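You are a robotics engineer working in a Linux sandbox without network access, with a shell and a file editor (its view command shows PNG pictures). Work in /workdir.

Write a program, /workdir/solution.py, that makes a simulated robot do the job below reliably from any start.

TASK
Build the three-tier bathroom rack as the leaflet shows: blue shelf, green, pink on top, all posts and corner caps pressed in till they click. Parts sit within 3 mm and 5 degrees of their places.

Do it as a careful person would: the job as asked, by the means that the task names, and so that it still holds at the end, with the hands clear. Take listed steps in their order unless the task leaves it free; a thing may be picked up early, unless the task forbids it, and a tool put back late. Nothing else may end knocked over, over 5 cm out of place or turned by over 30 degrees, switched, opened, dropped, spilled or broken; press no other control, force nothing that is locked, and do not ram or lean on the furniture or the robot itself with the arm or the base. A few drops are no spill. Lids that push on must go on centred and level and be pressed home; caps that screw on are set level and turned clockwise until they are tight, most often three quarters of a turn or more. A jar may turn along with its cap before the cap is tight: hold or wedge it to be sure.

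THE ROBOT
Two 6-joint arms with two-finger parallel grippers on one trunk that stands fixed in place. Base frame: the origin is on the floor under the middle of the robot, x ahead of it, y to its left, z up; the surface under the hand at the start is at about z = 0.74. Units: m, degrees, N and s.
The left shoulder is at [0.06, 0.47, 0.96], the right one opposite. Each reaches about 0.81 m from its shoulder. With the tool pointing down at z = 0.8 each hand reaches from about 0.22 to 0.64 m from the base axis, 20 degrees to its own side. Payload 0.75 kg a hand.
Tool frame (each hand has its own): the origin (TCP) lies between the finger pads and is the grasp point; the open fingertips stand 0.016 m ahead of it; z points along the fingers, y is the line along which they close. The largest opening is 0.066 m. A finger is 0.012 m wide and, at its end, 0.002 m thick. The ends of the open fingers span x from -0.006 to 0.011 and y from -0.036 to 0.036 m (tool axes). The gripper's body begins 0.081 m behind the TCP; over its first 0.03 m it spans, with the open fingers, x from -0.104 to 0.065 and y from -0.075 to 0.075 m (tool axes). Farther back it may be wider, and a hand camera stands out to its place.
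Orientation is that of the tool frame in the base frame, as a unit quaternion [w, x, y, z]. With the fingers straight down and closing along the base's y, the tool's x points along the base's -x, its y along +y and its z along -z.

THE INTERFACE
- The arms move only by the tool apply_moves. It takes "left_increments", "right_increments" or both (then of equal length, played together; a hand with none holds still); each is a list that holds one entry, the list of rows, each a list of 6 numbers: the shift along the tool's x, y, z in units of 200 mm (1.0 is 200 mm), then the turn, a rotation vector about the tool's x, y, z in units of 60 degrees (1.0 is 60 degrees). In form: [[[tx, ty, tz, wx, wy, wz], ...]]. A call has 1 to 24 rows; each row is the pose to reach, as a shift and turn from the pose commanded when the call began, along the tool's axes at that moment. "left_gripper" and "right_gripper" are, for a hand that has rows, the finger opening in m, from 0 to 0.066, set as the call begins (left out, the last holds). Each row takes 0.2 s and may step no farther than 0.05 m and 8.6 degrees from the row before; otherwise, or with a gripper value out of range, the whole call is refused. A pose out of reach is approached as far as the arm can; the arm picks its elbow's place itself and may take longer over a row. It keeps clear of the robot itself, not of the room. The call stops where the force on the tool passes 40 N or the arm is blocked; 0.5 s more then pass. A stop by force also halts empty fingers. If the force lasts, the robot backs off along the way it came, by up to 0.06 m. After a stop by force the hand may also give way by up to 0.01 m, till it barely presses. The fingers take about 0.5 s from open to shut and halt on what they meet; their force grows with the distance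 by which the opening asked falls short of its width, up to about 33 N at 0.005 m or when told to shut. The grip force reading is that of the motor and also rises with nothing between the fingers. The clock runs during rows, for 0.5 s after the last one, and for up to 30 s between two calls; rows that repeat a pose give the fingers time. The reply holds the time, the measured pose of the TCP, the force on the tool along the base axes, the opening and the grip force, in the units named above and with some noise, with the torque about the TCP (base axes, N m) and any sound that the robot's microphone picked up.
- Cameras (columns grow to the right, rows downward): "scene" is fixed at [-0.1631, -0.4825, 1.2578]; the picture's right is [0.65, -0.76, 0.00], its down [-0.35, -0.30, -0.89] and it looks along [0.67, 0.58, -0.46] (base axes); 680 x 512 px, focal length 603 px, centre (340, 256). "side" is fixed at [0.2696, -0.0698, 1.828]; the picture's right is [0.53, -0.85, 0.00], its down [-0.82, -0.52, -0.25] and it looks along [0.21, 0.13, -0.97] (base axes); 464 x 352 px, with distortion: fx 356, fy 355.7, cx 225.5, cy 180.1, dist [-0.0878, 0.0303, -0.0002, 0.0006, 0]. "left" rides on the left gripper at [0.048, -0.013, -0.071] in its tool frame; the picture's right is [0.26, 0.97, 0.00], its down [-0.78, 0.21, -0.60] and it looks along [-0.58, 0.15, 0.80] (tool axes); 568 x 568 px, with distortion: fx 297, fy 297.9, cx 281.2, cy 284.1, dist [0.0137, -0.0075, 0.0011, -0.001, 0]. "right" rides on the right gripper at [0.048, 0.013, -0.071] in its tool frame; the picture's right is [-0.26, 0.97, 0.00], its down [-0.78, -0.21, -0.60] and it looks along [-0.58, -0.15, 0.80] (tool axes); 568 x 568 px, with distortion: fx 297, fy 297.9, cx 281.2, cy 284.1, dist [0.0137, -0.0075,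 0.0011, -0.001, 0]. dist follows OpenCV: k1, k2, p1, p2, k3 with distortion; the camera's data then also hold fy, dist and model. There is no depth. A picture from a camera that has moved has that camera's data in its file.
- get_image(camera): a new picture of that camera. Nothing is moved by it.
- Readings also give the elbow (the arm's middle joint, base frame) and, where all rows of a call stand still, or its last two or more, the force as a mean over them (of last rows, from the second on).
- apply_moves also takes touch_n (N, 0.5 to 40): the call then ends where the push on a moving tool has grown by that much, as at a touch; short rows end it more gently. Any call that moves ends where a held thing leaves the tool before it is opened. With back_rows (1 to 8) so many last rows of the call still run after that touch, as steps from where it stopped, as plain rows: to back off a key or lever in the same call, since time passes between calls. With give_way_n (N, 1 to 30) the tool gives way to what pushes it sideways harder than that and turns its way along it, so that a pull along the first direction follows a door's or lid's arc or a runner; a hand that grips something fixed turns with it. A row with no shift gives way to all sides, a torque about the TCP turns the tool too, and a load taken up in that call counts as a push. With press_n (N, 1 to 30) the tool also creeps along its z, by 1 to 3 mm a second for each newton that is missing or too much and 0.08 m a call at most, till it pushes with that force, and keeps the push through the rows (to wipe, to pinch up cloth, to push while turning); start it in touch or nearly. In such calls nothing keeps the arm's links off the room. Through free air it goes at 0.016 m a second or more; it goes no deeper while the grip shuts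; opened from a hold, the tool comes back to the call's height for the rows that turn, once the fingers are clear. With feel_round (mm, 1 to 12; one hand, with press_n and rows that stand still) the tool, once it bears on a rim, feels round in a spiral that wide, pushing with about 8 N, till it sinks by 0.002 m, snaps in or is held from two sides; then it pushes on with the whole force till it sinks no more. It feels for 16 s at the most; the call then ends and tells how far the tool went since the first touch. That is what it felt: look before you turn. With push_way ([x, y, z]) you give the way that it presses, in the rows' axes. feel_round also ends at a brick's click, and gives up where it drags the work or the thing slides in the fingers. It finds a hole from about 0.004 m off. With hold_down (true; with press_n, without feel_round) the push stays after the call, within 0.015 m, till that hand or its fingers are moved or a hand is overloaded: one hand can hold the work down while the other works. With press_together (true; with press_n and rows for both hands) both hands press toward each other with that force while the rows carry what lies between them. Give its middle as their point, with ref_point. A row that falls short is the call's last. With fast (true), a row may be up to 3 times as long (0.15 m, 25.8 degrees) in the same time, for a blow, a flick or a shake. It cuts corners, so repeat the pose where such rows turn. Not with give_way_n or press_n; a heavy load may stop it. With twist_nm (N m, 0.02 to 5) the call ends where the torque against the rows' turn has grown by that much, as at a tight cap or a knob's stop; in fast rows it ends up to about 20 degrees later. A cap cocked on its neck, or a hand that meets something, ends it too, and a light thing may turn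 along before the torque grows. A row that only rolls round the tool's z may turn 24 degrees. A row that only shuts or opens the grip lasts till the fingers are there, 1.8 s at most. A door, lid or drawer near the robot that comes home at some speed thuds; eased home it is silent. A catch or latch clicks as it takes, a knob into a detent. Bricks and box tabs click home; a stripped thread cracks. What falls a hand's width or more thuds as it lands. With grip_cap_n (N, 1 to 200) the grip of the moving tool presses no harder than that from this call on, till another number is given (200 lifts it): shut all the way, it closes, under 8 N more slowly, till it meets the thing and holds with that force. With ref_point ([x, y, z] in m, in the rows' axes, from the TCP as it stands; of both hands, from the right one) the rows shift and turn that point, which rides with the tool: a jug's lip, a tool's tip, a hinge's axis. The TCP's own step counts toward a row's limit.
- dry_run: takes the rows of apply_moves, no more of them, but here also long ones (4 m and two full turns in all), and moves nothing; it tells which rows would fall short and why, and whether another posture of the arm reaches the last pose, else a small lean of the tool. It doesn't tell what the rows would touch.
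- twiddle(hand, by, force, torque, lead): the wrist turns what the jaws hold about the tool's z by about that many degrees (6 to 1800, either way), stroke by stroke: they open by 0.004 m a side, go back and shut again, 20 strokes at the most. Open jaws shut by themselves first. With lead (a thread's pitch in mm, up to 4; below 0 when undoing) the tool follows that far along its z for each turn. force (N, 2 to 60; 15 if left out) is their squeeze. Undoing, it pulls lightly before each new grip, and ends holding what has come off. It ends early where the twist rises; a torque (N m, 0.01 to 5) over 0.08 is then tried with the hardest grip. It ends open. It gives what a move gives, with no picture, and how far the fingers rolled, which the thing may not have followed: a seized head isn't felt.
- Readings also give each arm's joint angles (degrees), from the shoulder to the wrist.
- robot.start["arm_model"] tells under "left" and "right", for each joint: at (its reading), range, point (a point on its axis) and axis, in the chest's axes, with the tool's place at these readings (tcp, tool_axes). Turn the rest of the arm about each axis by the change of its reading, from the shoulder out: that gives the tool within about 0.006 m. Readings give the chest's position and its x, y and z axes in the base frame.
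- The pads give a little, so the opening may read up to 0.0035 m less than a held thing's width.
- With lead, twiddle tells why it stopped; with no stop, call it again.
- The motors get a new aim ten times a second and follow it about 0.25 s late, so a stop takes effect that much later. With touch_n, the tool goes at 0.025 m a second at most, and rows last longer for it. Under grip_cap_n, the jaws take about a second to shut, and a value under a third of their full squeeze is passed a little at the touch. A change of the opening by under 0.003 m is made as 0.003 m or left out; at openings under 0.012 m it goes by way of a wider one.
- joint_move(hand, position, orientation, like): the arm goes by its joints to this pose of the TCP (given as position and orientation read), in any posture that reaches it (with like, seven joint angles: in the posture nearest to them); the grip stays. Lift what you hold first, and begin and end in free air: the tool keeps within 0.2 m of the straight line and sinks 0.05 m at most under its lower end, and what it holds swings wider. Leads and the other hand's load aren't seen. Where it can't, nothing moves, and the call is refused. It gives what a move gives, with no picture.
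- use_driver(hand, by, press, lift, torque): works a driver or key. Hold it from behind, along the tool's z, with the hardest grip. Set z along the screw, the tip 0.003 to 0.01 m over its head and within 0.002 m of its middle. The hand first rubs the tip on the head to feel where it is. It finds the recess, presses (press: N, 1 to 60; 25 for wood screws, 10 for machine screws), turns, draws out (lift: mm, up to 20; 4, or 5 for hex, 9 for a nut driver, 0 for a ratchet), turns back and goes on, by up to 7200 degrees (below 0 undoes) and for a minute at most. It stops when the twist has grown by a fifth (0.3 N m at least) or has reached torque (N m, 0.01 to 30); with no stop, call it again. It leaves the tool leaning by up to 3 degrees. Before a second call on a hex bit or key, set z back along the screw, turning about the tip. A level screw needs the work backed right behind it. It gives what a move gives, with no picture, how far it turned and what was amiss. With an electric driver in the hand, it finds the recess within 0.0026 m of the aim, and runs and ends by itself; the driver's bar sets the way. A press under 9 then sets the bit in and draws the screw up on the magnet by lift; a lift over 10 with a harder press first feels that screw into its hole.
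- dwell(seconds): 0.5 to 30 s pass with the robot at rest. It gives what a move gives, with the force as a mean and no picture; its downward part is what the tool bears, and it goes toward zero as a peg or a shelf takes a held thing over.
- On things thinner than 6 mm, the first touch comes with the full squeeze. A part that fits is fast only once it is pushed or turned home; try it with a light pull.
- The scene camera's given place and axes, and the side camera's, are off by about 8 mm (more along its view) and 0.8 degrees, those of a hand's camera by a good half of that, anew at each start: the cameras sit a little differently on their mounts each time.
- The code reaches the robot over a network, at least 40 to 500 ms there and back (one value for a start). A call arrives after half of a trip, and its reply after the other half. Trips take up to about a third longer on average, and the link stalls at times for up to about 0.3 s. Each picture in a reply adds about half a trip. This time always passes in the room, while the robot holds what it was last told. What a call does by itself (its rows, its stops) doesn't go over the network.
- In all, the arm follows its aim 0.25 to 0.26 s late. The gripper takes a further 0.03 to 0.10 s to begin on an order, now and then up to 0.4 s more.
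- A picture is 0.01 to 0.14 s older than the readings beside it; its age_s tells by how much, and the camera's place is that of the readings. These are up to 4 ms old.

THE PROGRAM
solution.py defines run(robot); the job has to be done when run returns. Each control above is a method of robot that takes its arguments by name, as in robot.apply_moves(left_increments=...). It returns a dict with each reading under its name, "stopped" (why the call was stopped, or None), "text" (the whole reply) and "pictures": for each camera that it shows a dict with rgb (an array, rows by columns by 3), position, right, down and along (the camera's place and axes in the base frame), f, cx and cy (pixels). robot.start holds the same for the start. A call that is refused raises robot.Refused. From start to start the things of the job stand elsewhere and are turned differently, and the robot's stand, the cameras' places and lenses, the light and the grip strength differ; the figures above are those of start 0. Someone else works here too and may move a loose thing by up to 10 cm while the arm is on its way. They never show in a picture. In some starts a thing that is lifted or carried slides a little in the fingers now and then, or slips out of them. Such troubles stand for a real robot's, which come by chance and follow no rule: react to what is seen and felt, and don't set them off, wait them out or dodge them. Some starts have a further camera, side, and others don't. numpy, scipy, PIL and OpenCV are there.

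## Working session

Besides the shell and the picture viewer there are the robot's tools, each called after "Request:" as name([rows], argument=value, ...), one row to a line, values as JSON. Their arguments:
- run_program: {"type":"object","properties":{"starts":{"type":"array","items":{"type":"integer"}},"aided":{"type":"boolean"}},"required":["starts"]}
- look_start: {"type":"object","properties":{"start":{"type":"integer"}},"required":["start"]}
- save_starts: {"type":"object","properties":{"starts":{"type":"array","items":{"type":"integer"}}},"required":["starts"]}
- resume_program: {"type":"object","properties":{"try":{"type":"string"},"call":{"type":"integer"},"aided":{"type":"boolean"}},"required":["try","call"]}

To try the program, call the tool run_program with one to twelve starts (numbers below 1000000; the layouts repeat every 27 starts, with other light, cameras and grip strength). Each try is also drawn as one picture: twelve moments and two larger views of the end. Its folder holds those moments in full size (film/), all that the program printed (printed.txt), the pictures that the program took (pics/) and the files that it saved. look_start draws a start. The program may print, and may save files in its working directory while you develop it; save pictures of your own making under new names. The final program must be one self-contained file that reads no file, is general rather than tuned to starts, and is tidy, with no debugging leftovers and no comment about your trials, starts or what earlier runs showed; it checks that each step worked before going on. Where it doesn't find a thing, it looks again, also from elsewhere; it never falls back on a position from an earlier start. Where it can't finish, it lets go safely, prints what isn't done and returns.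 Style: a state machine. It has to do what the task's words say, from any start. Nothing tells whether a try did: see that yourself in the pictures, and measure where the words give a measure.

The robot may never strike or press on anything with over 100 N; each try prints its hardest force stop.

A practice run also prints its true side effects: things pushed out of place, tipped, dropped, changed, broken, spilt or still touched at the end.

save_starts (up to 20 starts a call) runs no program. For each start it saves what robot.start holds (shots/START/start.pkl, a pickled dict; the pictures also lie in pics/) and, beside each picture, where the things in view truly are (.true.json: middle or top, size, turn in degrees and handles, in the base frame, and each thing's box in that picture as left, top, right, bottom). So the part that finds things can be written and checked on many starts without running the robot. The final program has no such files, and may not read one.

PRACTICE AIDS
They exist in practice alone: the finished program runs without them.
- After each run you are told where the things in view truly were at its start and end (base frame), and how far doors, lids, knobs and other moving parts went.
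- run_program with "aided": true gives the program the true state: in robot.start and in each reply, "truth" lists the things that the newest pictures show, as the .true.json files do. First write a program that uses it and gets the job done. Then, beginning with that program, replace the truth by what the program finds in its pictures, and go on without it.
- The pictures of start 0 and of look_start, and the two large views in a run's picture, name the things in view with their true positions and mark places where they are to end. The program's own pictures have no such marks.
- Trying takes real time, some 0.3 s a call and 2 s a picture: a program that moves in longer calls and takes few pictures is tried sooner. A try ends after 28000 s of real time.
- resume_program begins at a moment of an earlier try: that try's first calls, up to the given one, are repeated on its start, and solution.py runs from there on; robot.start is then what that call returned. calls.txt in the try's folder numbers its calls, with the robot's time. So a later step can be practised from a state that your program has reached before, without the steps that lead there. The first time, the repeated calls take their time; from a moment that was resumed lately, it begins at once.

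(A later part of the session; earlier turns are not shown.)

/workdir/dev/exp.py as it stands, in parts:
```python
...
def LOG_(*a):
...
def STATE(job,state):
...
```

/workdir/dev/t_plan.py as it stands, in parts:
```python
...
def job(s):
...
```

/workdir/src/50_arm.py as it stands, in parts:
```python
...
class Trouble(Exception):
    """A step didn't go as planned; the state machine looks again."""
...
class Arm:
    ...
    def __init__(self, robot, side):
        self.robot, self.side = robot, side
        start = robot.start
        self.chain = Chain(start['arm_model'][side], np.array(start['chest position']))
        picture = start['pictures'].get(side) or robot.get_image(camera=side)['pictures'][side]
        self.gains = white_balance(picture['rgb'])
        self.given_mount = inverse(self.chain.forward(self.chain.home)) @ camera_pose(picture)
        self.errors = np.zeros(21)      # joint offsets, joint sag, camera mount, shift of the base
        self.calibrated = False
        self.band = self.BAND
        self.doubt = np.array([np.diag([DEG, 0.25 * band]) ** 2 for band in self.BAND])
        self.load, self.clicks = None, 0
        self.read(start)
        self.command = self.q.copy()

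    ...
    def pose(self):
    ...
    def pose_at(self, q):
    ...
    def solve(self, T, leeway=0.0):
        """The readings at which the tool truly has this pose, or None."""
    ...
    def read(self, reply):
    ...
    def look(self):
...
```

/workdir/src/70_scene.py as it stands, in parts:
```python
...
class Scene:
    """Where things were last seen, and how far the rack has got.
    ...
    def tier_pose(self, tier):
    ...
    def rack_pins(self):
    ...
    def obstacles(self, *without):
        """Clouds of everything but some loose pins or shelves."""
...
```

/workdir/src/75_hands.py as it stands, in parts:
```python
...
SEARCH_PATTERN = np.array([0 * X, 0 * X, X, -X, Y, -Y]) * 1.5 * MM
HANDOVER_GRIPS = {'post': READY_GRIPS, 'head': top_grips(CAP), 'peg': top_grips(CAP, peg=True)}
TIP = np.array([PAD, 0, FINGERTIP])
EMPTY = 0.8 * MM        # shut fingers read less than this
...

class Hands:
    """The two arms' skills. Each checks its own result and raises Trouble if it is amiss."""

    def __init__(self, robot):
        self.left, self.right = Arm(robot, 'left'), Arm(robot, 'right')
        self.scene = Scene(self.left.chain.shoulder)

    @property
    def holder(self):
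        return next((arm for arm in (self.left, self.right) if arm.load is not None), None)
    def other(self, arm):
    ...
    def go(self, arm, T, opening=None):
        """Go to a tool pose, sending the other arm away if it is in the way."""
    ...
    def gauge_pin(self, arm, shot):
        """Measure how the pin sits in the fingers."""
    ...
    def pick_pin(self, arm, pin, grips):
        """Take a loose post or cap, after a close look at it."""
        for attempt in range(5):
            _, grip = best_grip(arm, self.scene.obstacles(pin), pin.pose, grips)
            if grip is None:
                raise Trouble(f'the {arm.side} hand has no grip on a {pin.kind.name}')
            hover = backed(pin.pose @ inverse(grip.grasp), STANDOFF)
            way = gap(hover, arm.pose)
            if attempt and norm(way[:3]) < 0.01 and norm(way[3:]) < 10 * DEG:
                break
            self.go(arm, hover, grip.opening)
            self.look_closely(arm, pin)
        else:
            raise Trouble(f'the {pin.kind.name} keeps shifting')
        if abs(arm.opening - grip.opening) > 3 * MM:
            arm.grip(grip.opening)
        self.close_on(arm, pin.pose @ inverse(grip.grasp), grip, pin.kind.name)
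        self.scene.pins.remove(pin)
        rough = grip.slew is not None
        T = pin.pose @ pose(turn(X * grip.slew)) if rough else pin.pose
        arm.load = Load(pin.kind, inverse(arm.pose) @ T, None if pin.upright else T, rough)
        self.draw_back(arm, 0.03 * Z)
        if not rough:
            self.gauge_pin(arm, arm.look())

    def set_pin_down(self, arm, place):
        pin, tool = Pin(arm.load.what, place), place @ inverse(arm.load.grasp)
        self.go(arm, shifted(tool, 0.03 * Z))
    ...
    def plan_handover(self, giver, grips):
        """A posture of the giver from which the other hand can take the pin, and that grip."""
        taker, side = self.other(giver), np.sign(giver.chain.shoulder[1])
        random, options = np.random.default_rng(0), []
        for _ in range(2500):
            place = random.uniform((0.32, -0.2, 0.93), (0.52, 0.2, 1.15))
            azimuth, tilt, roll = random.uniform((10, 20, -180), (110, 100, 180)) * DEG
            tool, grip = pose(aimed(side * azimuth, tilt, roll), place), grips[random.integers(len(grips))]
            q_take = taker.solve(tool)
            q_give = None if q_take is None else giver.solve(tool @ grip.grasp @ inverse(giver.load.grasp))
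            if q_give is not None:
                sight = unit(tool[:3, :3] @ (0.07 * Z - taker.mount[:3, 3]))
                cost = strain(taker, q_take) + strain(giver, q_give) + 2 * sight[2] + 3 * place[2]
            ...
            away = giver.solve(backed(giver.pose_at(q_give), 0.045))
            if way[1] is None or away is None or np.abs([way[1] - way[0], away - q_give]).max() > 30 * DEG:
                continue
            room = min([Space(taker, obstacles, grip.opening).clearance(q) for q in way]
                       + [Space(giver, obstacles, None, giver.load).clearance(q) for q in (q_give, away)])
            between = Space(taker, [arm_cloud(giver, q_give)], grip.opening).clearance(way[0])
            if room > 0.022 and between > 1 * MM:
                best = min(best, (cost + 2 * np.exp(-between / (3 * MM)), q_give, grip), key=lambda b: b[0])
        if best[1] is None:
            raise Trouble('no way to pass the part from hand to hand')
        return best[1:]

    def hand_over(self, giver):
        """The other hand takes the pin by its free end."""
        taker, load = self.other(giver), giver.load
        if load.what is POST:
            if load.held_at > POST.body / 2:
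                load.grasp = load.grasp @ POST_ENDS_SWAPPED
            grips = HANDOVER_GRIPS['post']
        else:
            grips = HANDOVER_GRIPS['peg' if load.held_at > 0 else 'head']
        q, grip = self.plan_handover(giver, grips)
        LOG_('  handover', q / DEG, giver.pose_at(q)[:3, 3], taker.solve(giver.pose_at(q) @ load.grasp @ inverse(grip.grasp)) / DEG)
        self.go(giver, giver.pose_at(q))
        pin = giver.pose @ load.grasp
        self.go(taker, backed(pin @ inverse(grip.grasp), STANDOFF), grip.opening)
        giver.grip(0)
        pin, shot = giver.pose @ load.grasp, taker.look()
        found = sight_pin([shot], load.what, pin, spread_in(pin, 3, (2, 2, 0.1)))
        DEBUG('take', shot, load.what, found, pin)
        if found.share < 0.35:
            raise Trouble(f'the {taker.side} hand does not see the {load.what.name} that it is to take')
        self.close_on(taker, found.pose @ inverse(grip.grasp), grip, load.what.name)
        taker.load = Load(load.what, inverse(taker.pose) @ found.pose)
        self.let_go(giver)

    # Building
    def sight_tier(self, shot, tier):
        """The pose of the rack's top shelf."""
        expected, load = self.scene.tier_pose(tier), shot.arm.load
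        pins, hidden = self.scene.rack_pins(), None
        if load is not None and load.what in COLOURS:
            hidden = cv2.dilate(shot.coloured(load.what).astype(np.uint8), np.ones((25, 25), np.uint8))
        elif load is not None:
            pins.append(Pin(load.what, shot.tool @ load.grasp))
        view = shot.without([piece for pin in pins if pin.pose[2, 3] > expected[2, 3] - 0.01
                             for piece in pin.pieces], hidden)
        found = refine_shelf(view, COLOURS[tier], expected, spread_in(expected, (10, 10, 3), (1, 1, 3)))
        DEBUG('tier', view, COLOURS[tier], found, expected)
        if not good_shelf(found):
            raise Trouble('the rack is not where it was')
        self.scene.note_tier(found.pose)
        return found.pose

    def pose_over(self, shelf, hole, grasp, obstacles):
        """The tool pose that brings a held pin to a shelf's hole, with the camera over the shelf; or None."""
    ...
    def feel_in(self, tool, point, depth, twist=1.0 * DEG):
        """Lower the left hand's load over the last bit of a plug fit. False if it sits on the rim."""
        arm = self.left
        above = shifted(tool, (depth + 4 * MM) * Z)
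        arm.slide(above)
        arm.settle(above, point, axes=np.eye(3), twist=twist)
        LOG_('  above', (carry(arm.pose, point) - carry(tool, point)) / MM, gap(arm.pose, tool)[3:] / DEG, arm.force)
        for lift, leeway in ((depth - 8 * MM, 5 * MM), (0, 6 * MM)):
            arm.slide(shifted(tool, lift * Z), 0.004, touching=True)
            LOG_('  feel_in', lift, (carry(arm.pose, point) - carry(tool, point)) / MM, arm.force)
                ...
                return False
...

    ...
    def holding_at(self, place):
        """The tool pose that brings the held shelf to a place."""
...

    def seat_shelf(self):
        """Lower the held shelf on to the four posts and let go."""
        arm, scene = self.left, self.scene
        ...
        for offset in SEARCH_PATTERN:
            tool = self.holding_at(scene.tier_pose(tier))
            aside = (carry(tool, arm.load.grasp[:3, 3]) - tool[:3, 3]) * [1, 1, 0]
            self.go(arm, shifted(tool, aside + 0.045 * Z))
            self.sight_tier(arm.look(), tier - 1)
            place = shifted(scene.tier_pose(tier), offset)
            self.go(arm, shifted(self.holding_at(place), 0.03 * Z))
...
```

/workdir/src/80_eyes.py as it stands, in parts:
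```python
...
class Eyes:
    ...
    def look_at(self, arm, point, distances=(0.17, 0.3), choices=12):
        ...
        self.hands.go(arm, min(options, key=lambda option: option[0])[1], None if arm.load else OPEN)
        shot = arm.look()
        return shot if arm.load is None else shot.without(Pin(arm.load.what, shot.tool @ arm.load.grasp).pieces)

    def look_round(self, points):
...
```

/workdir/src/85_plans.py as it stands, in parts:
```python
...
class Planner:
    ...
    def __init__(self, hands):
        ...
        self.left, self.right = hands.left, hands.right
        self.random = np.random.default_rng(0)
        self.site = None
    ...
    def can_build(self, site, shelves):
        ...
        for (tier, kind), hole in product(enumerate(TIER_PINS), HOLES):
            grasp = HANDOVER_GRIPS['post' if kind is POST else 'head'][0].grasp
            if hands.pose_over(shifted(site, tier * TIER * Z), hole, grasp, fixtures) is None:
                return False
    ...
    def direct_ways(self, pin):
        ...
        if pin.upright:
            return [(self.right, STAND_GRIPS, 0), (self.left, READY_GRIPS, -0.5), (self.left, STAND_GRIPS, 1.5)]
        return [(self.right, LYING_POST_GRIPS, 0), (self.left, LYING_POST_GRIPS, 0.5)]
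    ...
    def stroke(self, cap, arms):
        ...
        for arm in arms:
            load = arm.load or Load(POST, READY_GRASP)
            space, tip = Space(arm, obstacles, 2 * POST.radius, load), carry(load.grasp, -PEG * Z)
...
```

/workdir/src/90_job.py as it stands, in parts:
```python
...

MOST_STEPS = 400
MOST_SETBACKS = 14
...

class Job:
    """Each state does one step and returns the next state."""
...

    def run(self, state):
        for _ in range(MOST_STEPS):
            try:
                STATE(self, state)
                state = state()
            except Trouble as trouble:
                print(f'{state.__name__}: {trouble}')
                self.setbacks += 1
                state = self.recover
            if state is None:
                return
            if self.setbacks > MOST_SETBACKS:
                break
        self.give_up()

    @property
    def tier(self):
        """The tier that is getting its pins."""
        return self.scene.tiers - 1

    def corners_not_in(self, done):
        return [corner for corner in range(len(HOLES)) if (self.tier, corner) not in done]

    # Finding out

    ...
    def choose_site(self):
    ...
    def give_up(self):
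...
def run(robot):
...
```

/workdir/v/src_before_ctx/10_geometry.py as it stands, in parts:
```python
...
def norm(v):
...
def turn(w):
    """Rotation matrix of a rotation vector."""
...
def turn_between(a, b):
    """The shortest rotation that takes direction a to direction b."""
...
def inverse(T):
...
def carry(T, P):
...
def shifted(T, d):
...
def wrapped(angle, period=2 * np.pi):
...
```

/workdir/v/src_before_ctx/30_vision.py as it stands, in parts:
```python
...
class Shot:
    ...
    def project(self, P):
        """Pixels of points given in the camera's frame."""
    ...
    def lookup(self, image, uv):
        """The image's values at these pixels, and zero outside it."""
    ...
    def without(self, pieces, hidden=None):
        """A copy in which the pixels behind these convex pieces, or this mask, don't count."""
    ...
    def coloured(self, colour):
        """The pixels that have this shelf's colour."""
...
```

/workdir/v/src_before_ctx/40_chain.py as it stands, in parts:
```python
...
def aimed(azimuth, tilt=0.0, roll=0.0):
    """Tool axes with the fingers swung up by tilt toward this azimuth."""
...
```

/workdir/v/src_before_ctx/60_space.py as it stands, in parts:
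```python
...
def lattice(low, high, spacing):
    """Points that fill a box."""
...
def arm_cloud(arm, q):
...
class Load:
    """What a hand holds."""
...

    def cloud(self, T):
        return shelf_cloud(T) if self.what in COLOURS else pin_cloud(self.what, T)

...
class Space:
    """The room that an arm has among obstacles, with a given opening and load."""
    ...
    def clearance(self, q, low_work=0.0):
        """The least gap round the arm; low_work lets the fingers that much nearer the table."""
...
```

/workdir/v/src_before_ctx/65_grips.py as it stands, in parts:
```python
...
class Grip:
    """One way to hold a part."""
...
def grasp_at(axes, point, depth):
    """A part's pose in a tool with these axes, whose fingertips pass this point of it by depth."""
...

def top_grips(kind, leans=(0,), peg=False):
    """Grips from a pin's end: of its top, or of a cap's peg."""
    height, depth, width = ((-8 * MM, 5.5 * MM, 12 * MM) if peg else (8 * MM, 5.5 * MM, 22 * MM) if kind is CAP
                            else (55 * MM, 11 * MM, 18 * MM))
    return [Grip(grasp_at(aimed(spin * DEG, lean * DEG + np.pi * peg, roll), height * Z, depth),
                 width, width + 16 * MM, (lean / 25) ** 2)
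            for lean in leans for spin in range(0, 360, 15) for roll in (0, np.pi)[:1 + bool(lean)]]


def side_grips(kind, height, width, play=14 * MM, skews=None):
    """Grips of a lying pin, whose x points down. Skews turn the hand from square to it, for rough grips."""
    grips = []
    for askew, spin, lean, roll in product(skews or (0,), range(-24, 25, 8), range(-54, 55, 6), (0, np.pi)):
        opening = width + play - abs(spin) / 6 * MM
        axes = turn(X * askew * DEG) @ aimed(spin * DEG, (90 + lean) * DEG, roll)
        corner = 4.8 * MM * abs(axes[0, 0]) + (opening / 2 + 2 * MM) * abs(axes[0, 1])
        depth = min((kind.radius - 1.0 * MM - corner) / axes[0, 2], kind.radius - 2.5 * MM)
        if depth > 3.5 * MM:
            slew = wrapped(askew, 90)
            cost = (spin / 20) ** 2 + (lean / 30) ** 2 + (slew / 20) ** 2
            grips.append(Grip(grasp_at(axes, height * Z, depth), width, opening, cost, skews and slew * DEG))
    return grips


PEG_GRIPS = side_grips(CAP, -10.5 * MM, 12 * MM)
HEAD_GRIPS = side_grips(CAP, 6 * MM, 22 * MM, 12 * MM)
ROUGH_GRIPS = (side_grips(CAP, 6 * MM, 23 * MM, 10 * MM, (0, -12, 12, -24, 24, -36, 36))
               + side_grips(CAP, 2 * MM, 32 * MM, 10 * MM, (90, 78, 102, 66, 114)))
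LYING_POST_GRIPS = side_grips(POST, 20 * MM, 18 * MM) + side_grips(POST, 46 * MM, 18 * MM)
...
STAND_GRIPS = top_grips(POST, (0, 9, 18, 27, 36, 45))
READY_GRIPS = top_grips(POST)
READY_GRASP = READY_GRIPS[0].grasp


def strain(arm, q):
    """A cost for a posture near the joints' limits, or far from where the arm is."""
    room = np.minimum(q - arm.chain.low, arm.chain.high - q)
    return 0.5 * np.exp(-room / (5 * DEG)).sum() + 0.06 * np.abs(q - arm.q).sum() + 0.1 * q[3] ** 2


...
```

```bash
cd /workdir/runs/026_start5 && python ../../dev/mont.py /workdir/v/a.png 3 560 d025_tier.jpg d038_tier.jpg d039_held.jpg d083_gauge.jpg d067_gauge.jpg d069_gauge.jpg; grep -A3 "tier l green" ../026_start0/log.txt | grep "tier l" | tail -16 | cut -c1-150
```

```text
  [51 #433] tier l green share 0.75 hits 211 moved(tool) [-1.47  1.1   0.07] [-0.06 -0.08 -0.02] in tool [ 94.8   60.88 100.39]
  [54 #455] tier l green share 0.72 hits 68 moved(tool) [-0.32  0.8   0.87] [-0.02  0.05  0.36] in tool [ -5.45   0.85 138.14]
  [59 #522] tier l green share 0.71 hits 69 moved(tool) [-0.47 -0.1   0.05] [0.03 0.07 0.01] in tool [ -2.13   0.25 138.58]
  [63 #579] tier l green share 0.69 hits 65 moved(tool) [-0.42  0.83  0.48] [-0.   -0.03  0.02] in tool [ -5.3    3.52 132.95]
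  [67 #640] tier l green share 0.64 hits 56 moved(tool) [-0.23 -0.08  0.58] [ 0.12 -0.05  0.09] in tool [ -2.18  -0.12 139.81]
  [72 #701] tier l green share 0.66 hits 63 moved(tool) [-0.36  0.45  0.67] [-0.06  0.1   0.01] in tool [ -3.99   3.06 140.14]
  [77 #762] tier l green share 0.70 hits 68 moved(tool) [-0.6   0.37  0.8 ] [0.04 0.03 0.07] in tool [ -1.94   2.35 135.76]
  [81 #824] tier l green share 0.69 hits 66 moved(tool) [-0.13  0.04  0.66] [-0.1   0.03  0.05] in tool [ -1.34   3.29 136.32]
  [85 #884] tier l green share 0.70 hits 67 moved(tool) [-0.41  0.09  0.53] [ 0.02  0.11 -0.05] in tool [ -4.8    1.65 138.44]
  [90 #945] tier l green share 0.62 hits 50 moved(tool) [0.05 0.32 0.24] [ 0.24  0.11 -0.04] in tool [ -1.73  -1.12 137.73]
  [95 #1008] tier l green share 0.67 hits 63 moved(tool) [ 0.2  -0.11  0.59] [-0.01 -0.04  0.06] in tool [ -3.     0.54 135.47]
  [100 #1071] tier l green share 0.67 hits 63 moved(tool) [-0.11  0.17  0.52] [-0.04  0.11  0.02] in tool [ -4.44   4.05 134.31]
  [104 #1133] tier l green share 0.66 hits 60 moved(tool) [0.25 0.46 0.59] [ 0.16 -0.04  0.15] in tool [ -4.17   3.39 134.94]
  [108 #1193] tier l green share 0.73 hits 70 moved(tool) [0.09 0.43 0.75] [-0.1   0.    0.07] in tool [ -2.18   2.42 137.89]
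  [112 #1252] tier l green share 0.69 hits 66 moved(tool) [-0.31 -0.25  0.53] [-0.03  0.04  0.03] in tool [ -3.51   1.2  137.83]
  [117 #1311] tier l green share 0.65 hits 58 moved(tool) [0.49 0.3  0.03] [ 0.1  -0.01 -0.01] in tool [ -0.29   0.05 137.76]
```

View /workdir/v/a.png

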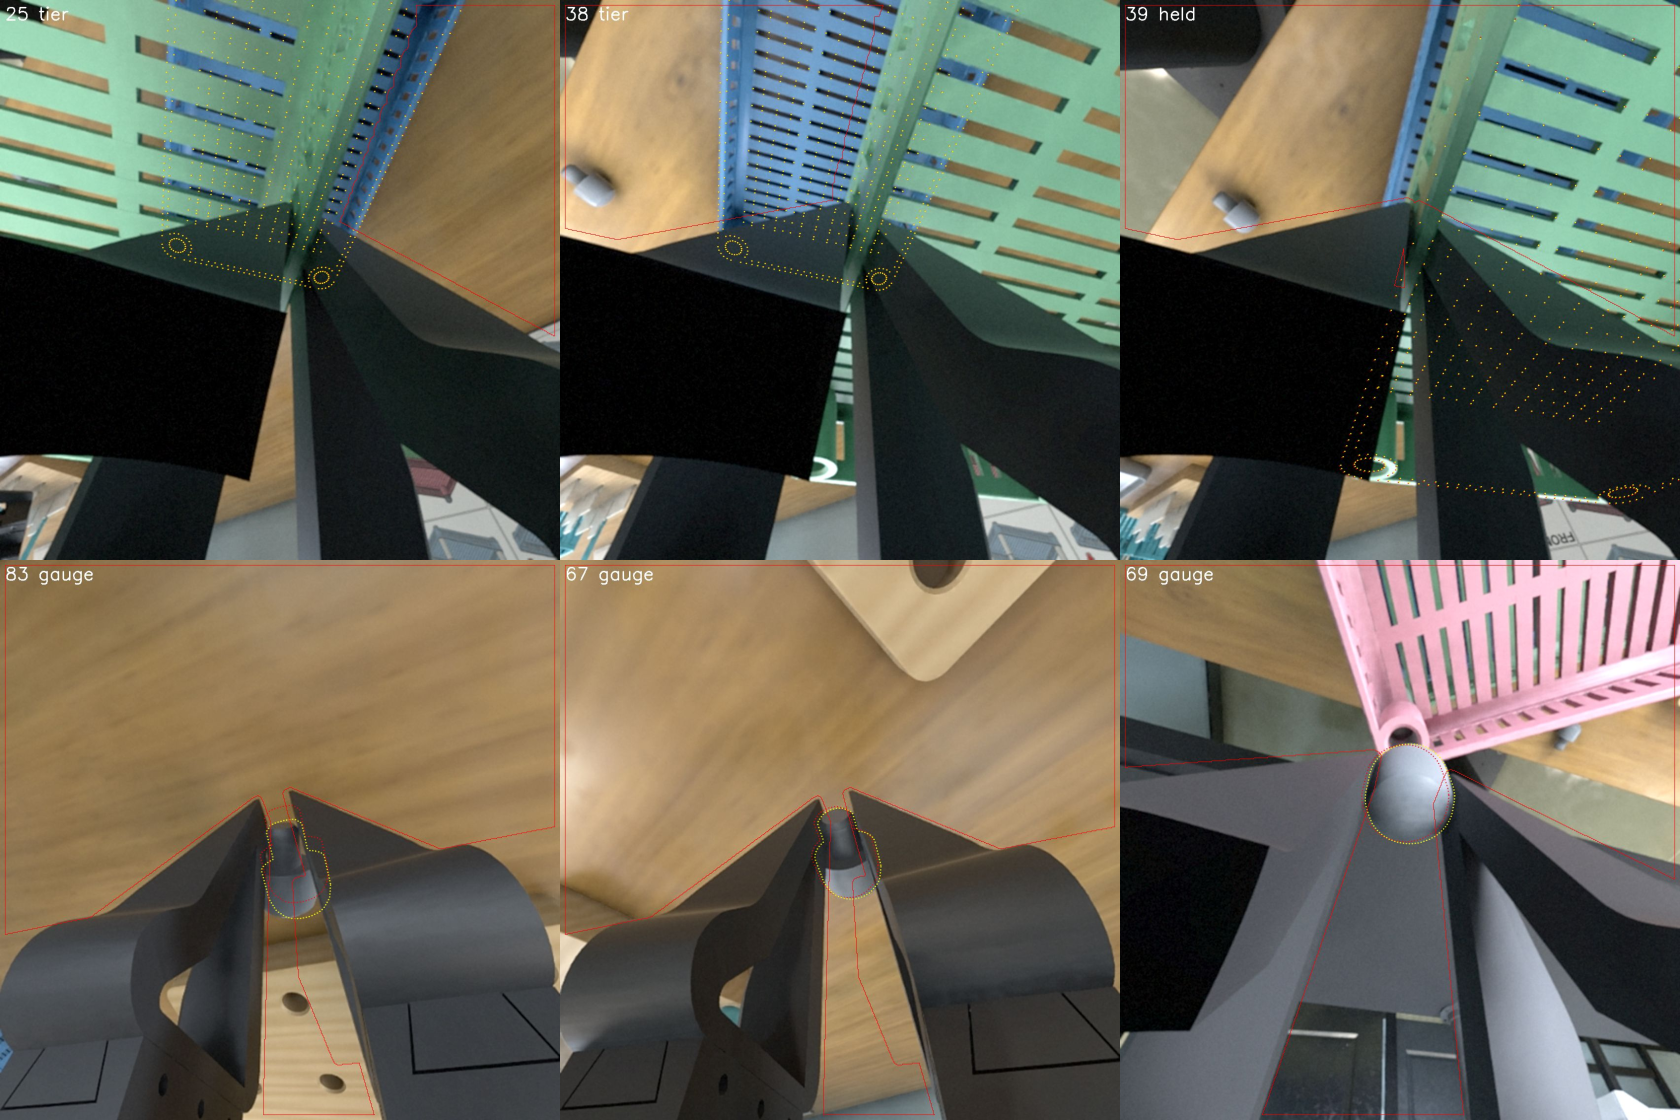

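```bash
cd /workdir/runs && ls -la --time-style=full-iso 026_start5/ck_70.pkl 026_start5/ck_756.pkl 026_start5/log.txt 026_start0/ck_7?.pkl 026_start0/log.txt | cut -c30-; du -sh 026*; cd 026_start0;  grep "feel_in 0.006\|snap\|^!!\|share 0.[0-5]\|place\|pressed home" log.txt | head -40 | cut -c1-170
```

```text
2 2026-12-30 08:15:03.055200012 +0000 026_start0/log.txt
2 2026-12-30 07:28:02.914430609 +0000 026_start5/ck_70.pkl
9 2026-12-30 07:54:46.722489227 +0000 026_start5/ck_756.pkl
0 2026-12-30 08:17:55.519652423 +0000 026_start5/log.txt
893M	026_start0
809M	026_start5
   place blue 1.93 [0.35 0.2 ] 90.0 0
== clear_place #98 t 243 tiers 1 seated 0 clicked 0 loose 12
  feel_in 0.006 [ 4.76 -4.35 14.7 ] [-2.3  0.2 33.9]
  feel_in 0.006 [-1.63  0.39  5.36] [ 0.9 -0.2  4. ]
   # 147 l t 350.3 rows 3 p [290.9 298.6 842.8] F [0.2, 0.6, 12.3] w 0.0165 33.1  ['heard: snap']
  feel_in 0.006 [ 0.47 -1.23  7.97] [ 2.2 -3.2  3.9]
   # 185 l t 429.6 rows 3 p [290.3 103.2 843.9] F [1.9, -1.9, 18.0] w 0.0165 33.2  ['heard: snap']
  feel_in 0.006 [ 0.93 -0.46  6.18] [ 2.8 -1.8  3.3]
   # 226 l t 519.5 rows 3 p [409.6 104.4 843.5] F [5.1, -5.2, 22.0] w 0.0165 33.2  ['heard: snap']
  [23 #246] take l post share 0.59 hits 62 moved(tool) [-1.8   0.84 -1.86] [-1.39 -2.45 -0.01] in tool [  6.27   0.45 106.96]
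  feel_in 0.006 [-1.9   0.76  5.42] [ 1.5 -1.6  3.3]
   # 265 l t 598.8 rows 3 p [407.7 295.1 844.6] F [-4.8, 1.0, 19.5] w 0.0165 32.9  ['heard: snap']
  feel_in 0.006 [ 0.3  -0.53  7.3 ] [ 1.4 -1.4  2.8]
  feel_in 0.006 [-0.1   0.14  5.02] [ 1.7 -1.3  4. ]
   # 320 l t 704.9 rows 3 p [292.8 296.3 942.8] F [-1.6, -0.5, 19.1] w 0.0165 33.5  ['heard: snap']
  feel_in 0.006 [ 0.29 -0.06  5.32] [-0.3  0.2  3.5]
   # 351 l t 777.1 rows 3 p [292.2 102.2 944.7] F [2.1, -3.1, 19.6] w 0.0165 32.7  ['heard: snap']
  feel_in 0.006 [-1.19 -0.9   5.71] [ 2.8 -1.6  3.9]
   # 403 l t 878.7 rows 3 p [409.7 103.6 977.6] F [5.9, -4.2, 24.5] w 0.0 23.7  ['heard: snap']
  pressed home True 0.3536774441428303
  feel_in 0.006 [1.01 0.01 4.42] [0.7 0.1 3.7]
   # 439 l t 953.7 rows 3 p [408.5 296.6 942. ] F [6.5, -1.2, 19.7] w 0.0165 33.4  ['heard: snap']
!! add_shelf: the rack is not where it was
!! add_shelf: the rack is not where it was
!! add_shelf: the rack is not where it was
!! add_shelf: the rack is not where it was
!! add_shelf: the rack is not where it was
!! add_shelf: the rack is not where it was
!! add_shelf: the rack is not where it was
!! add_shelf: the rack is not where it was
!! add_shelf: the rack is not where it was
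!! add_shelf: the rack is not where it was
  [99 #1068] held l pink share 0.55 hits 45 moved(tool) [0.36 1.01 0.51] [-1.55 -1.02 -0.17] in tool [  2.07 -68.83  -9.31]
!! add_shelf: the rack is not where it was
  [103 #1130] held l pink share 0.56 hits 46 moved(tool) [0.41 0.46 0.6 ] [-1.53 -0.9  -0.12] in tool [  2.04 -68.87  -8.58]
!! add_shelf: the rack is not where it was
!! add_shelf: the rack is not where it was
!! add_shelf: the rack is not where it was
!! add_shelf: the rack is not where it was
!! Not finished: 2 of 3 shelves are in place, and 8 of 12 posts and caps are pressed in.ls: cannot access '026_start0/ck_7?.pkl': No such file or directory
```

```bash
cd /workdir && cat > dev/ed.py <<'EOF'
def sub(f, a, b):
    s=open('/workdir/src/'+f).read(); assert s.count(a)==1,(f,a,s.count(a))
    open('/workdir/src/'+f,'w').write(s.replace(a,b))
def between(f, a, b, new):
    s=open('/workdir/src/'+f).read(); i=s.index(a); j=s.index(b,i) if b else len(s)
    open('/workdir/src/'+f,'w').write(s[:i]+new+s[j:])
EOF
cd dev && python - <<'EOF'
from ed import *
sub('60_space.py','''    def cloud(self, T):
''','''    def centre(self):
        """Shut fingers bring a pin's axis into the plane between them."""
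        point, axis = carry(self.grasp, self.held_at * Z), self.grasp[:3, 2]
        squared = pose(turn_between(axis, axis * [1, 0, 1]), point * [1, 0, 1])
        self.grasp = squared @ shifted(self.grasp, -point)

    def cloud(self, T):
''')
sub('75_hands.py','''        if not rough:
            self.gauge_pin(arm, arm.look())
''','''        if not rough:
            arm.load.centre()
        if pin.kind is POST:
            self.gauge_pin(arm, arm.look())
''')
sub('75_hands.py','''        taker.load = Load(load.what, inverse(taker.pose) @ found.pose)
''','''        taker.load = Load(load.what, inverse(taker.pose) @ found.pose)
        taker.load.centre()
''')
sub('75_hands.py','''((depth - 8 * MM, 5 * MM), (0, 6 * MM))''','''((depth - 6 * MM, 3.8 * MM), (0, 6 * MM))''')
sub('75_hands.py','''        random, options = np.random.default_rng(0), []
''','''        random, options = self.random, []
''')
sub('75_hands.py','''        self.scene = Scene(self.left.chain.shoulder)
''','''        self.scene = Scene(self.left.chain.shoulder)
        self.random = np.random.default_rng(0)
''')
sub('75_hands.py','''            tool = self.holding_at(scene.tier_pose(tier))
            aside = (carry(tool, arm.load.grasp[:3, 3]) - tool[:3, 3]) * [1, 1, 0]
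            self.go(arm, shifted(tool, aside + 0.045 * Z))
            self.sight_tier(arm.look(), tier - 1)
''','''            self.go(arm, self.peep_past_shelf(arm.look()))
            self.sight_tier(arm.look(), tier - 1)
''')
sub('75_hands.py','''    def seat_shelf(self):
''','''    def peep_past_shelf(self, shot):
        """A tool pose near the held shelf's place from which the camera sees much of the rack."""
        arm, scene, view = self.left, self.scene, past_load(shot)
        tool, edges = self.holding_at(scene.tier_pose(scene.tiers)), carry(scene.tier_pose(scene.tiers - 1), SHELF_EDGES[0])
        space, options = Space(arm, scene.obstacles(), None, arm.load), []
        for way in lattice((-0.15, -0.15, 0.045), (0.15, 0.15, 0.075), 0.031):
            q = arm.solve(shifted(tool, way))
            if q is not None and space.clearance(q) > 0.015:
                seen = view.lookup(view.free, view.project(carry(inverse(shifted(tool, way) @ arm.mount), edges)))
                options.append((8 * norm(way) + strain(arm, q) - 10 * min(seen.mean(), 0.4), shifted(tool, way)))
        return min(options, key=lambda option: option[0], default=(0, None))[1]

    def seat_shelf(self):
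''')
sub('75_hands.py','''        expected, load = self.scene.tier_pose(tier), shot.arm.load
        pins, hidden = self.scene.rack_pins(), None
        if load is not None and load.what in COLOURS:
            hidden = cv2.dilate(shot.coloured(load.what).astype(np.uint8), np.ones((25, 25), np.uint8))
        elif load is not None:
            pins.append(Pin(load.what, shot.tool @ load.grasp))
        view = shot.without([piece for pin in pins if pin.pose[2, 3] > expected[2, 3] - 0.01
                             for piece in pin.pieces], hidden)
''','''        expected = self.scene.tier_pose(tier)
        view = past_load(shot).without([piece for pin in self.scene.rack_pins() for piece in pin.pieces
                                        if pin.pose[2, 3] > expected[2, 3] - 0.01])
''')
sub('75_hands.py','''class Hands:
''','''def past_load(shot):
    """The picture without what the hand's load hides."""
    load = shot.arm.load
    if load is None:
        return shot
    if load.what in COLOURS:
        return shot.without([], cv2.dilate(shot.coloured(load.what).astype(np.uint8), np.ones((25, 25), np.uint8)))
    return shot.without(Pin(load.what, shot.tool @ load.grasp).pieces)


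class Hands:
''')
sub('80_eyes.py','''        shot = arm.look()
        return shot if arm.load is None else shot.without(Pin(arm.load.what, shot.tool @ arm.load.grasp).pieces)
''','''        return past_load(arm.look())
''')
sub('80_eyes.py',"self.random = np.random.default_rng(0)","self.random = hands.random")
sub('85_plans.py',"self.random = np.random.default_rng(0)","self.random = hands.random")
sub('50_arm.py',"        self.load, self.clicks = None, 0\n","        self.load, self.clicks = None, 0\n        self.whim = np.zeros(6)         # tips the choice of postures, so that a retry differs\n")
sub('65_grips.py',"0.1 * q[3] ** 2\n","0.1 * q[3] ** 2 + arm.whim @ np.sin(1.5 * q)\n")
between('90_job.py','MOST_STEPS = 400','class Job','''MOST_STEPS = 500
MOST_SETBACKS = 7       # in a row, with nothing added to the rack
MOST_DETOURS = 16       # caps moved or raked


''')
between('90_job.py','    def run(self, state):','    @property','''    def run(self, state):
        for _ in range(MOST_STEPS):
            progress = self.scene.tiers + len(self.scene.clicked)
            try:
                STATE(self, state)
                state = state()
            except Trouble as trouble:
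                print(f'{state.__name__}: {trouble}')
                self.count_setbacks(self.setbacks + 1)
                state = self.recover
            if state is None:
                return
            if self.scene.tiers + len(self.scene.clicked) > progress:
                self.count_setbacks(0)
            if self.setbacks > MOST_SETBACKS:
                break
        self.give_up()

    def count_setbacks(self, count):
        self.setbacks = count
        for arm in (self.left, self.right):
            arm.whim = self.hands.random.normal(0, 0.15 * np.clip(count - 1, 0, 3), 6)

''')
EOF
cat > t_hand.py <<'EOF'
from t_plan import *
import exp
lib.LOG_=lambda *a:0
rng=np.random.default_rng(0)
s=int(sys.argv[1]);J=job(s);P=J.planner;H=J.hands
for k in range(4):
    r=P.choose_site()
    if r is None:break
    J.scene.shelves[r[0]]=r[1]
sc=J.scene;sc.tiers=3;del sc.shelves['green'],sc.shelves['pink'];sc.seated={(t,c) for t in range(3) for c in range(4)};sc.pins=[]
for name,arm,G,key in (('Rpeg',J.right,PEG_GRIPS,'head'),('Lhead',J.left,HEAD_GRIPS,'peg'),('Rin',J.right,HANDOVER_GRIPS['peg'],'head')):
  for i in rng.permutation(len(G))[:14]:
    g=G[i];d=rng.normal(0,1.2,3)*MM;arm.load=Load(CAP,shifted(g.grasp,d));arm.load.centre();arm.opening=g.width-1.5*MM
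    t=time.time()
    try:
        q,grip=H.plan_handover(arm,HANDOVER_GRIPS[key]);tk=H.other(arm);tool=arm.pose_at(q)@arm.load.grasp@inverse(grip.grasp)
        r=round(Space(tk,[arm_cloud(arm,q)],grip.opening).clearance(tk.solve(tool))/MM,1),tool[:3,3]
    except Trouble as e:r='FAIL'
    print(name,'axis',g.grasp[:3,2],'o',arm.load.grasp[:3,3]/MM,round(arm.load.held_at/MM,1),r,round(time.time()-t,1))
    arm.load=None;arm.opening=OPEN
EOF
python t_hand.py 5
```

```text
Rpeg axis [-1.  0. -0.] o [-6.88  0.    8.88] -9.9 (np.float64(2.3), array([ 0.39, -0.03,  1.  ])) 1.2
Rpeg axis [-0.99  0.   -0.1 ] o [-7.73  0.    6.34] -11.0 (np.float64(3.8), array([0.4 , 0.06, 1.04])) 0.7
Rpeg axis [-0.87  0.   -0.5 ] o [-5.99  0.    4.23] -10.7 FAIL 3.2
Rpeg axis [0.91 0.   0.41] o [13.69  0.   13.62] -11.2 (np.float64(9.0), array([ 0.37, -0.05,  1.01])) 0.5
Rpeg axis [-0.87  0.    0.5 ] o [-4.99  0.   15.42] -9.6 (np.float64(6.3), array([ 0.33, -0.  ,  1.  ])) 0.5
Rpeg axis [0.95 0.   0.31] o [12.8   0.   16.62] -11.4 (np.float64(7.0), array([0.35, 0.05, 0.97])) 0.5
Rpeg axis [ 0.67  0.   -0.74] o [ 7.7   0.   -0.55] -11.0 FAIL 2.5
Rpeg axis [-0.91  0.   -0.41] o [-7.84  0.    7.98] -10.7 FAIL 3.1
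Rpeg axis [ 0.99  0.   -0.1 ] o [12.92  0.    5.83] -10.3 (np.float64(3.9), array([ 0.43, -0.06,  0.99])) 0.7
Rpeg axis [-0.95  0.   -0.31] o [-5.32  0.    5.25] -9.4 FAIL 3.5
Rpeg axis [-0.98  0.   -0.21] o [-9.6   0.    7.88] -12.8 (np.float64(3.3), array([0.47, 0.05, 1.  ])) 1.1
Rpeg axis [ 1.  0. -0.] o [13.44  0.    9.89] -10.4 (np.float64(4.1), array([0.5 , 0.05, 0.98])) 0.9
Rpeg axis [ 0.87  0.   -0.5 ] o [10.55  0.    3.62] -9.7 FAIL 2.8
Rpeg axis [-0.99  0.   -0.1 ] o [-6.74  0.    9.48] -9.7 (np.float64(3.0), array([0.39, 0.16, 1.13])) 1.3
Lhead axis [-0.98  0.    0.21] o [10.34  0.   11.55] 6.9 (np.float64(1.5), array([ 0.52, -0.16,  0.95])) 2.3
Lhead axis [0.74 0.   0.67] o [-1.25 -0.    3.14] 7.7 FAIL 3.0
Lhead axis [0.99 0.   0.1 ] o [-4.07 -0.   10.93] 6.9 (np.float64(1.4), array([ 0.38, -0.06,  0.99])) 3.2
Lhead axis [0.98 0.   0.21] o [-3.54 -0.    6.61] 7.1 FAIL 3.5
Lhead axis [0.74 0.   0.67] o [-0.31 -0.    6.69] 4.7 FAIL 3.0
Lhead axis [0.98 0.   0.21] o [-3.32 -0.    7.73] 6.7 FAIL 3.3
Lhead axis [0.99 0.   0.1 ] o [-2.61 -0.    9.09] 5.7 FAIL 3.6
Lhead axis [-0.81  0.    0.59] o [7.58 0.   6.25] 5.9 FAIL 2.9
Lhead axis [0.91 0.   0.41] o [-2.1  -0.   11.28] 4.1 FAIL 3.4
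Lhead axis [-0.95  0.   -0.31] o [ 6.66  0.   14.08] 4.7 (np.float64(4.5), array([0.41, 0.07, 1.09])) 1.5
Lhead axis [-0.87  0.   -0.5 ] o [ 9.95  0.   12.79] 7.4 (np.float64(6.5), array([ 0.44, -0.2 ,  1.14])) 1.3
Lhead axis [ 0.98  0.   -0.21] o [-4.58 -0.   10.55] 7.5 (np.float64(2.5), array([ 0.34, -0.13,  1.04])) 1.5
Lhead axis [ 0.98  0.   -0.21] o [-0.84 -0.    6.91] 3.1 (np.float64(2.5), array([ 0.42, -0.04,  1.08])) 1.5
Lhead axis [-1.  0. -0.] o [11.43  0.    9.61] 8.4 (np.float64(3.5), array([0.48, 0.05, 1.03])) 1.8
Rin axis [-0.  0.  1.] o [ 2.53  0.   20.14] -10.1 (np.float64(11.0), array([0.44, 0.03, 1.06])) 0.5
Rin axis [-0.  0.  1.] o [ 1.69  0.   19.63] -9.6 (np.float64(13.4), array([ 0.41, -0.07,  1.08])) 0.5
Rin axis [-0.  0.  1.] o [ 3.86  0.   19.89] -9.9 (np.float64(10.8), array([ 0.43, -0.07,  1.06])) 0.5
Rin axis [-0.  0.  1.] o [ 1.69  0.   17.46] -7.5 (np.float64(10.8), array([ 0.4 , -0.  ,  1.06])) 0.6
Rin axis [-0.  0.  1.] o [ 3.15  0.   17.92] -7.9 (np.float64(14.1), array([0.44, 0.04, 1.03])) 0.5
Rin axis [-0.  0.  1.] o [ 1.83  0.   17.29] -7.3 (np.float64(10.0), array([ 0.36, -0.06,  1.05])) 0.5
Rin axis [-0.  0.  1.] o [ 3.44  0.   17.92] -7.9 (np.float64(12.0), array([ 0.48, -0.03,  1.07])) 0.6
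Rin axis [-0.  0.  1.] o [ 2.75  0.   19.14] -9.1 (np.float64(11.0), array([0.4 , 0.04, 1.08])) 0.5
Rin axis [-0.  0.  1.] o [ 3.11  0.   17.19] -7.2 (np.float64(10.2), array([0.45, 0.01, 1.05])) 0.5
Rin axis [-0.  0.  1.] o [ 3.44  0.   18.07] -8.1 (np.float64(10.0), array([0.35, 0.07, 1.07])) 0.5
Rin axis [-0.  0.  1.] o [ 3.7   0.   21.04] -11.0 (np.float64(11.5), array([0.37, 0.06, 1.04])) 0.4
Rin axis [-0.  0.  1.] o [ 1.39  0.   17.15] -7.2 (np.float64(10.4), array([0.34, 0.02, 1.06])) 0.5
Rin axis [-0.  0.  1.] o [ 4.38  0.   18.69] -8.7 (np.float64(13.2), array([0.34, 0.06, 1.08])) 0.5
Rin axis [-0.  0.  1.] o [ 3.06  0.   18.11] -8.1 (np.float64(10.6), array([0.41, 0.02, 1.06])) 0.5
```

```bash
cd /workdir/dev && python - <<'EOF'
from ed import *
between('65_grips.py','def top_grips','PEG_GRIPS =','''def top_grips(kind, leans=(0,), peg=False):
    """Grips from a pin's end: of its top, or of a cap's peg."""
    height, depth, width = ((-8.5 * MM, 5.5 * MM, 12 * MM) if peg else (8 * MM, 5.5 * MM, 22 * MM) if kind is CAP
                            else (55 * MM, 11 * MM, 18 * MM))
    return [Grip(grasp_at(aimed(spin * DEG, lean * DEG + np.pi * peg, roll), height * Z, depth),
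                 width, width + 16 * MM, (lean / 25) ** 2)
            for lean in leans for spin in range(0, 360, 15) for roll in (0, np.pi)[:1 + bool(lean)]]


def side_grips(kind, height, width, play=14 * MM, skews=None):
    """Grips of a lying pin, whose x points down. Skews turn the hand from square to it, for rough grips.

    The other hand gets at the free end best if that points away from this one.
    """
    grips, free_end = [], 0 if skews else np.sign((kind.top - PEG) / 2 - height)
    for askew, spin, lean, roll in product(skews or (0,), range(-24, 25, 8), range(-54, 55, 6), (0, np.pi)):
        opening = width + play - abs(spin) / 6 * MM
        axes = turn(X * askew * DEG) @ aimed(spin * DEG, (90 + lean) * DEG, roll)
        corner = 4.8 * MM * abs(axes[0, 0]) + (opening / 2 + 2 * MM) * abs(axes[0, 1])
        depth = min((kind.radius - 1.0 * MM - corner) / axes[0, 2], kind.radius - 2.5 * MM)
        if depth > 3.5 * MM:
            slew = wrapped(askew, 90)
            cost = (spin / 20) ** 2 + (lean / 30) ** 2 + (slew / 20) ** 2 + np.clip(-lean * free_end / 20, 0, 1)
            grips.append(Grip(grasp_at(axes, height * Z, depth), width, opening, cost, skews and slew * DEG))
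    return grips


''')
sub('65_grips.py','''READY_GRIPS = top_grips(POST)
READY_GRASP = READY_GRIPS[0].grasp
''','''READY_GRIPS = {kind: top_grips(kind) for kind in (POST, CAP)}       # those in which a pin can be fitted
''')
sub('75_hands.py',"HANDOVER_GRIPS = {'post': READY_GRIPS, 'head': top_grips(CAP), 'peg': top_grips(CAP, peg=True)}\n","")
between('75_hands.py','''        if best[1] is None:
            raise Trouble('no way to pass''',"        LOG_('  handover'",'''        return best[1:]

    def hand_over(self, giver):
        """The other hand takes the pin by its free end: in line with it, or else aslant."""
        taker, load = self.other(giver), giver.load
        if load.what is POST and load.held_at > POST.body / 2:
            load.grasp = load.grasp @ POST_ENDS_SWAPPED
        for leans in ((0,), (25, 45)):
            q, grip = self.plan_handover(giver, top_grips(load.what, leans, load.what is CAP and load.held_at > 0))
            if grip is not None:
                break
        else:
            load.rough = True
            raise Trouble('no way to pass the part from hand to hand')
''')
sub('85_plans.py',"            grasp = HANDOVER_GRIPS['post' if kind is POST else 'head'][0].grasp\n            if hands.pose_over(shifted(site, tier * TIER * Z), hole, grasp, fixtures) is None:","            if hands.pose_over(shifted(site, tier * TIER * Z), hole, READY_GRIPS[kind][0].grasp, fixtures) is None:")
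sub('85_plans.py',"(self.left, READY_GRIPS, -0.5)","(self.left, READY_GRIPS[POST], -0.5)")
sub('85_plans.py',"Load(POST, READY_GRASP)","Load(POST, READY_GRIPS[POST][0].grasp)")
s=open('t_hand.py').read()
s=s.replace("('Rpeg',J.right,PEG_GRIPS,'head'),('Lhead',J.left,HEAD_GRIPS,'peg'),('Rin',J.right,HANDOVER_GRIPS['peg'],'head')","('Rpeg',J.right,PEG_GRIPS,False),('Lhead',J.left,HEAD_GRIPS,True),('Rlean',J.right,top_grips(CAP,(25,45),True),False),('Llean',J.left,top_grips(CAP,(25,45)),True)")
s=s.replace("q,grip=H.plan_handover(arm,HANDOVER_GRIPS[key]);","""for leans in ((0,),(25,45)):
            q,grip=H.plan_handover(arm,top_grips(CAP,leans,key))
            if grip:break
        else:raise Trouble()
        """).replace("r=round(Space","r=round(grip.cost**.5*25),round(Space").replace("[:14]","[:12]")
open('t_hand.py','w').write(s)
EOF
python t_hand.py 5 | sed 's/np.float64//;s/array//'
```

```text
Rpeg axis [-1.  0. -0.] o [-6.88  0.    8.88] -9.9 (0, (2.3), ([ 0.39, -0.03,  1.  ])) 1.2
Rpeg axis [-0.99  0.   -0.1 ] o [-7.73  0.    6.34] -11.0 (0, (3.8), ([0.4 , 0.06, 1.04])) 0.7
Rpeg axis [-0.87  0.   -0.5 ] o [-5.99  0.    4.23] -10.7 FAIL 6.0
Rpeg axis [0.91 0.   0.41] o [13.69  0.   13.62] -11.2 (0, (8.0), ([ 0.47, -0.05,  0.98])) 0.5
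Rpeg axis [-0.87  0.    0.5 ] o [-4.99  0.   15.42] -9.6 (0, (7.1), ([ 0.32, -0.13,  0.96])) 0.5
Rpeg axis [0.95 0.   0.31] o [12.8   0.   16.62] -11.4 (0, (7.0), ([0.35, 0.01, 1.01])) 0.5
Rpeg axis [ 0.67  0.   -0.74] o [ 7.7   0.   -0.55] -11.0 FAIL 4.5
Rpeg axis [-0.91  0.   -0.41] o [-7.84  0.    7.98] -10.7 (25, (1.3), ([ 0.44, -0.09,  1.03])) 5.5
Rpeg axis [ 0.99  0.   -0.1 ] o [12.92  0.    5.83] -10.3 (0, (3.9), ([0.5 , 0.05, 0.98])) 0.8
Rpeg axis [-0.95  0.   -0.31] o [-5.32  0.    5.25] -9.4 FAIL 6.6
Rpeg axis [-0.98  0.   -0.21] o [-9.6   0.    7.88] -12.8 (0, (3.3), ([0.46, 0.09, 1.11])) 1.3
Rpeg axis [ 1.  0. -0.] o [13.44  0.    9.89] -10.4 (0, (4.2), ([ 0.49, -0.01,  0.93])) 1.0
Lhead axis [ 0.98  0.   -0.21] o [-2.56 -0.   10.4 ] 5.5 (0, (2.2), ([0.38, 0.07, 1.14])) 2.3
Lhead axis [0.91 0.   0.41] o [-3.24 -0.    7.96] 6.5 FAIL 6.5
Lhead axis [ 0.95  0.   -0.31] o [-3.02 -0.   15.28] 7.4 (0, (2.7), ([ 0.46, -0.16,  0.99])) 1.3
Lhead axis [-0.95  0.   -0.31] o [ 7.38  0.   14.01] 5.4 (0, (4.8), ([ 0.36, -0.11,  1.06])) 1.3
Lhead axis [-0.98  0.    0.21] o [7.9  0.   6.98] 5.4 FAIL 6.2
Lhead axis [ 0.98  0.   -0.21] o [-2.06 -0.   12.14] 5.4 (0, (3.4), ([ 0.33, -0.09,  1.02])) 1.7
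Lhead axis [ 0.81  0.   -0.59] o [-3.18 -0.   14.87] 7.9 (0, (6.9), ([0.35, 0.02, 1.11])) 1.0
Lhead axis [-0.59  0.    0.81] o [6.39 0.   4.5 ] 6.4 FAIL 4.8
Lhead axis [ 0.98  0.   -0.21] o [-2.79 -0.   13.16] 6.3 (0, (1.8), ([ 0.37, -0.2 ,  1.01])) 1.8
Lhead axis [0.91 0.   0.41] o [-4.29 -0.    9.58] 6.8 FAIL 6.4
Lhead axis [ 0.87  0.   -0.5 ] o [-1.77 -0.   13.47] 5.9 (0, (4.1), ([ 0.34, -0.02,  1.09])) 1.0
Lhead axis [-0.91  0.   -0.41] o [ 7.19  0.   10.3 ] 4.0 (0, (3.1), ([ 0.4 , -0.19,  0.93])) 1.8
Rlean axis [-0.71 -0.    0.71] o [-0.47 -0.   17.61] -7.8 (0, (8.3), ([0.4 , 0.05, 1.03])) 0.6
Rlean axis [0.42 0.   0.91] o [ 5.25  0.   17.74] -8.0 (0, (13.2), ([ 0.39, -0.01,  1.02])) 0.5
Rlean axis [0.71 0.   0.71] o [ 9.2   0.   17.83] -9.9 (0, (9.3), ([ 0.39, -0.  ,  1.01])) 0.4
Rlean axis [-0.71 -0.    0.71] o [-3.4 -0.  15.6] -8.5 (0, (8.7), ([0.35, 0.09, 1.07])) 0.5
Rlean axis [-0.71 -0.    0.71] o [-2.79 -0.   17.43] -9.4 (0, (9.7), ([ 0.39, -0.05,  1.02])) 0.4
Rlean axis [-0.71 -0.    0.71] o [-1.79 -0.   14.72] -6.7 (0, (6.1), ([ 0.33, -0.02,  1.07])) 0.5
Rlean axis [0.71 0.   0.71] o [10.67  0.   16.15] -9.8 (0, (12.2), ([0.46, 0.  , 0.98])) 0.4
Rlean axis [-0.42 -0.    0.91] o [ 1.94 -0.   16.84] -6.6 (0, (8.3), ([0.37, 0.08, 1.08])) 0.5
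Rlean axis [-0.42 -0.    0.91] o [-0.78 -0.   17.08] -8.0 (0, (9.7), ([ 0.41, -0.04,  1.01])) 0.4
Rlean axis [0.42 0.   0.91] o [ 8.93  0.   19.35] -11.0 (0, (11.8), ([ 0.47, -0.07,  1.04])) 0.4
Rlean axis [-0.71 -0.    0.71] o [-2.36 -0.   17.81] -9.3 (0, (8.3), ([0.33, 0.05, 1.02])) 0.4
Rlean axis [-0.42 -0.    0.91] o [-2.39 -0.   18.13] -9.6 (0, (10.7), ([0.43, 0.04, 1.06])) 0.5
Llean axis [-0.42  0.   -0.91] o [ 7.86  0.   17.74] 9.1 (0, (8.8), ([ 0.38, -0.16,  1.08])) 1.3
Llean axis [-0.42  0.   -0.91] o [ 6.91  0.   16.9 ] 7.9 (0, (8.8), ([ 0.32, -0.16,  1.03])) 0.7
Llean axis [ 0.42  0.   -0.91] o [-0.73 -0.   17.1 ] 8.0 (0, (7.5), ([ 0.34, -0.08,  1.14])) 0.9
Llean axis [ 0.71  0.   -0.71] o [-2.82 -0.   15.  ] 7.6 (0, (7.5), ([ 0.4 , -0.06,  1.14])) 0.9
Llean axis [ 0.42  0.   -0.91] o [ 1.93 -0.   15.69] 5.6 (0, (4.6), ([0.36, 0.11, 1.13])) 1.5
Llean axis [-0.71  0.   -0.71] o [ 8.49  0.   15.24] 7.6 (0, (8.1), ([ 0.42, -0.16,  1.1 ])) 1.2
Llean axis [-0.42  0.   -0.91] o [ 5.49  0.   18.64] 8.9 (0, (8.9), ([ 0.48, -0.04,  1.12])) 1.4
Llean axis [ 0.71  0.   -0.71] o [-3.27 -0.   16.5 ] 9.0 (0, (10.3), ([ 0.34, -0.14,  1.11])) 0.7
Llean axis [ 0.71  0.   -0.71] o [-2.78 -0.   16.91] 9.0 (0, (10.0), ([ 0.43, -0.1 ,  0.95])) 1.0
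Llean axis [ 0.42  0.   -0.91] o [ 0.06 -0.   19.93] 10.2 (0, (11.6), ([0.42, 0.02, 1.14])) 0.6
Llean axis [-0.71  0.   -0.71] o [ 9.63  0.   14.26] 7.7 (0, (7.4), ([ 0.33, -0.05,  1.15])) 0.8
Llean axis [-0.42  0.   -0.91] o [ 6.83  0.   15.69] 6.8 (0, (9.7), ([0.36, 0.11, 1.13])) 1.4
```

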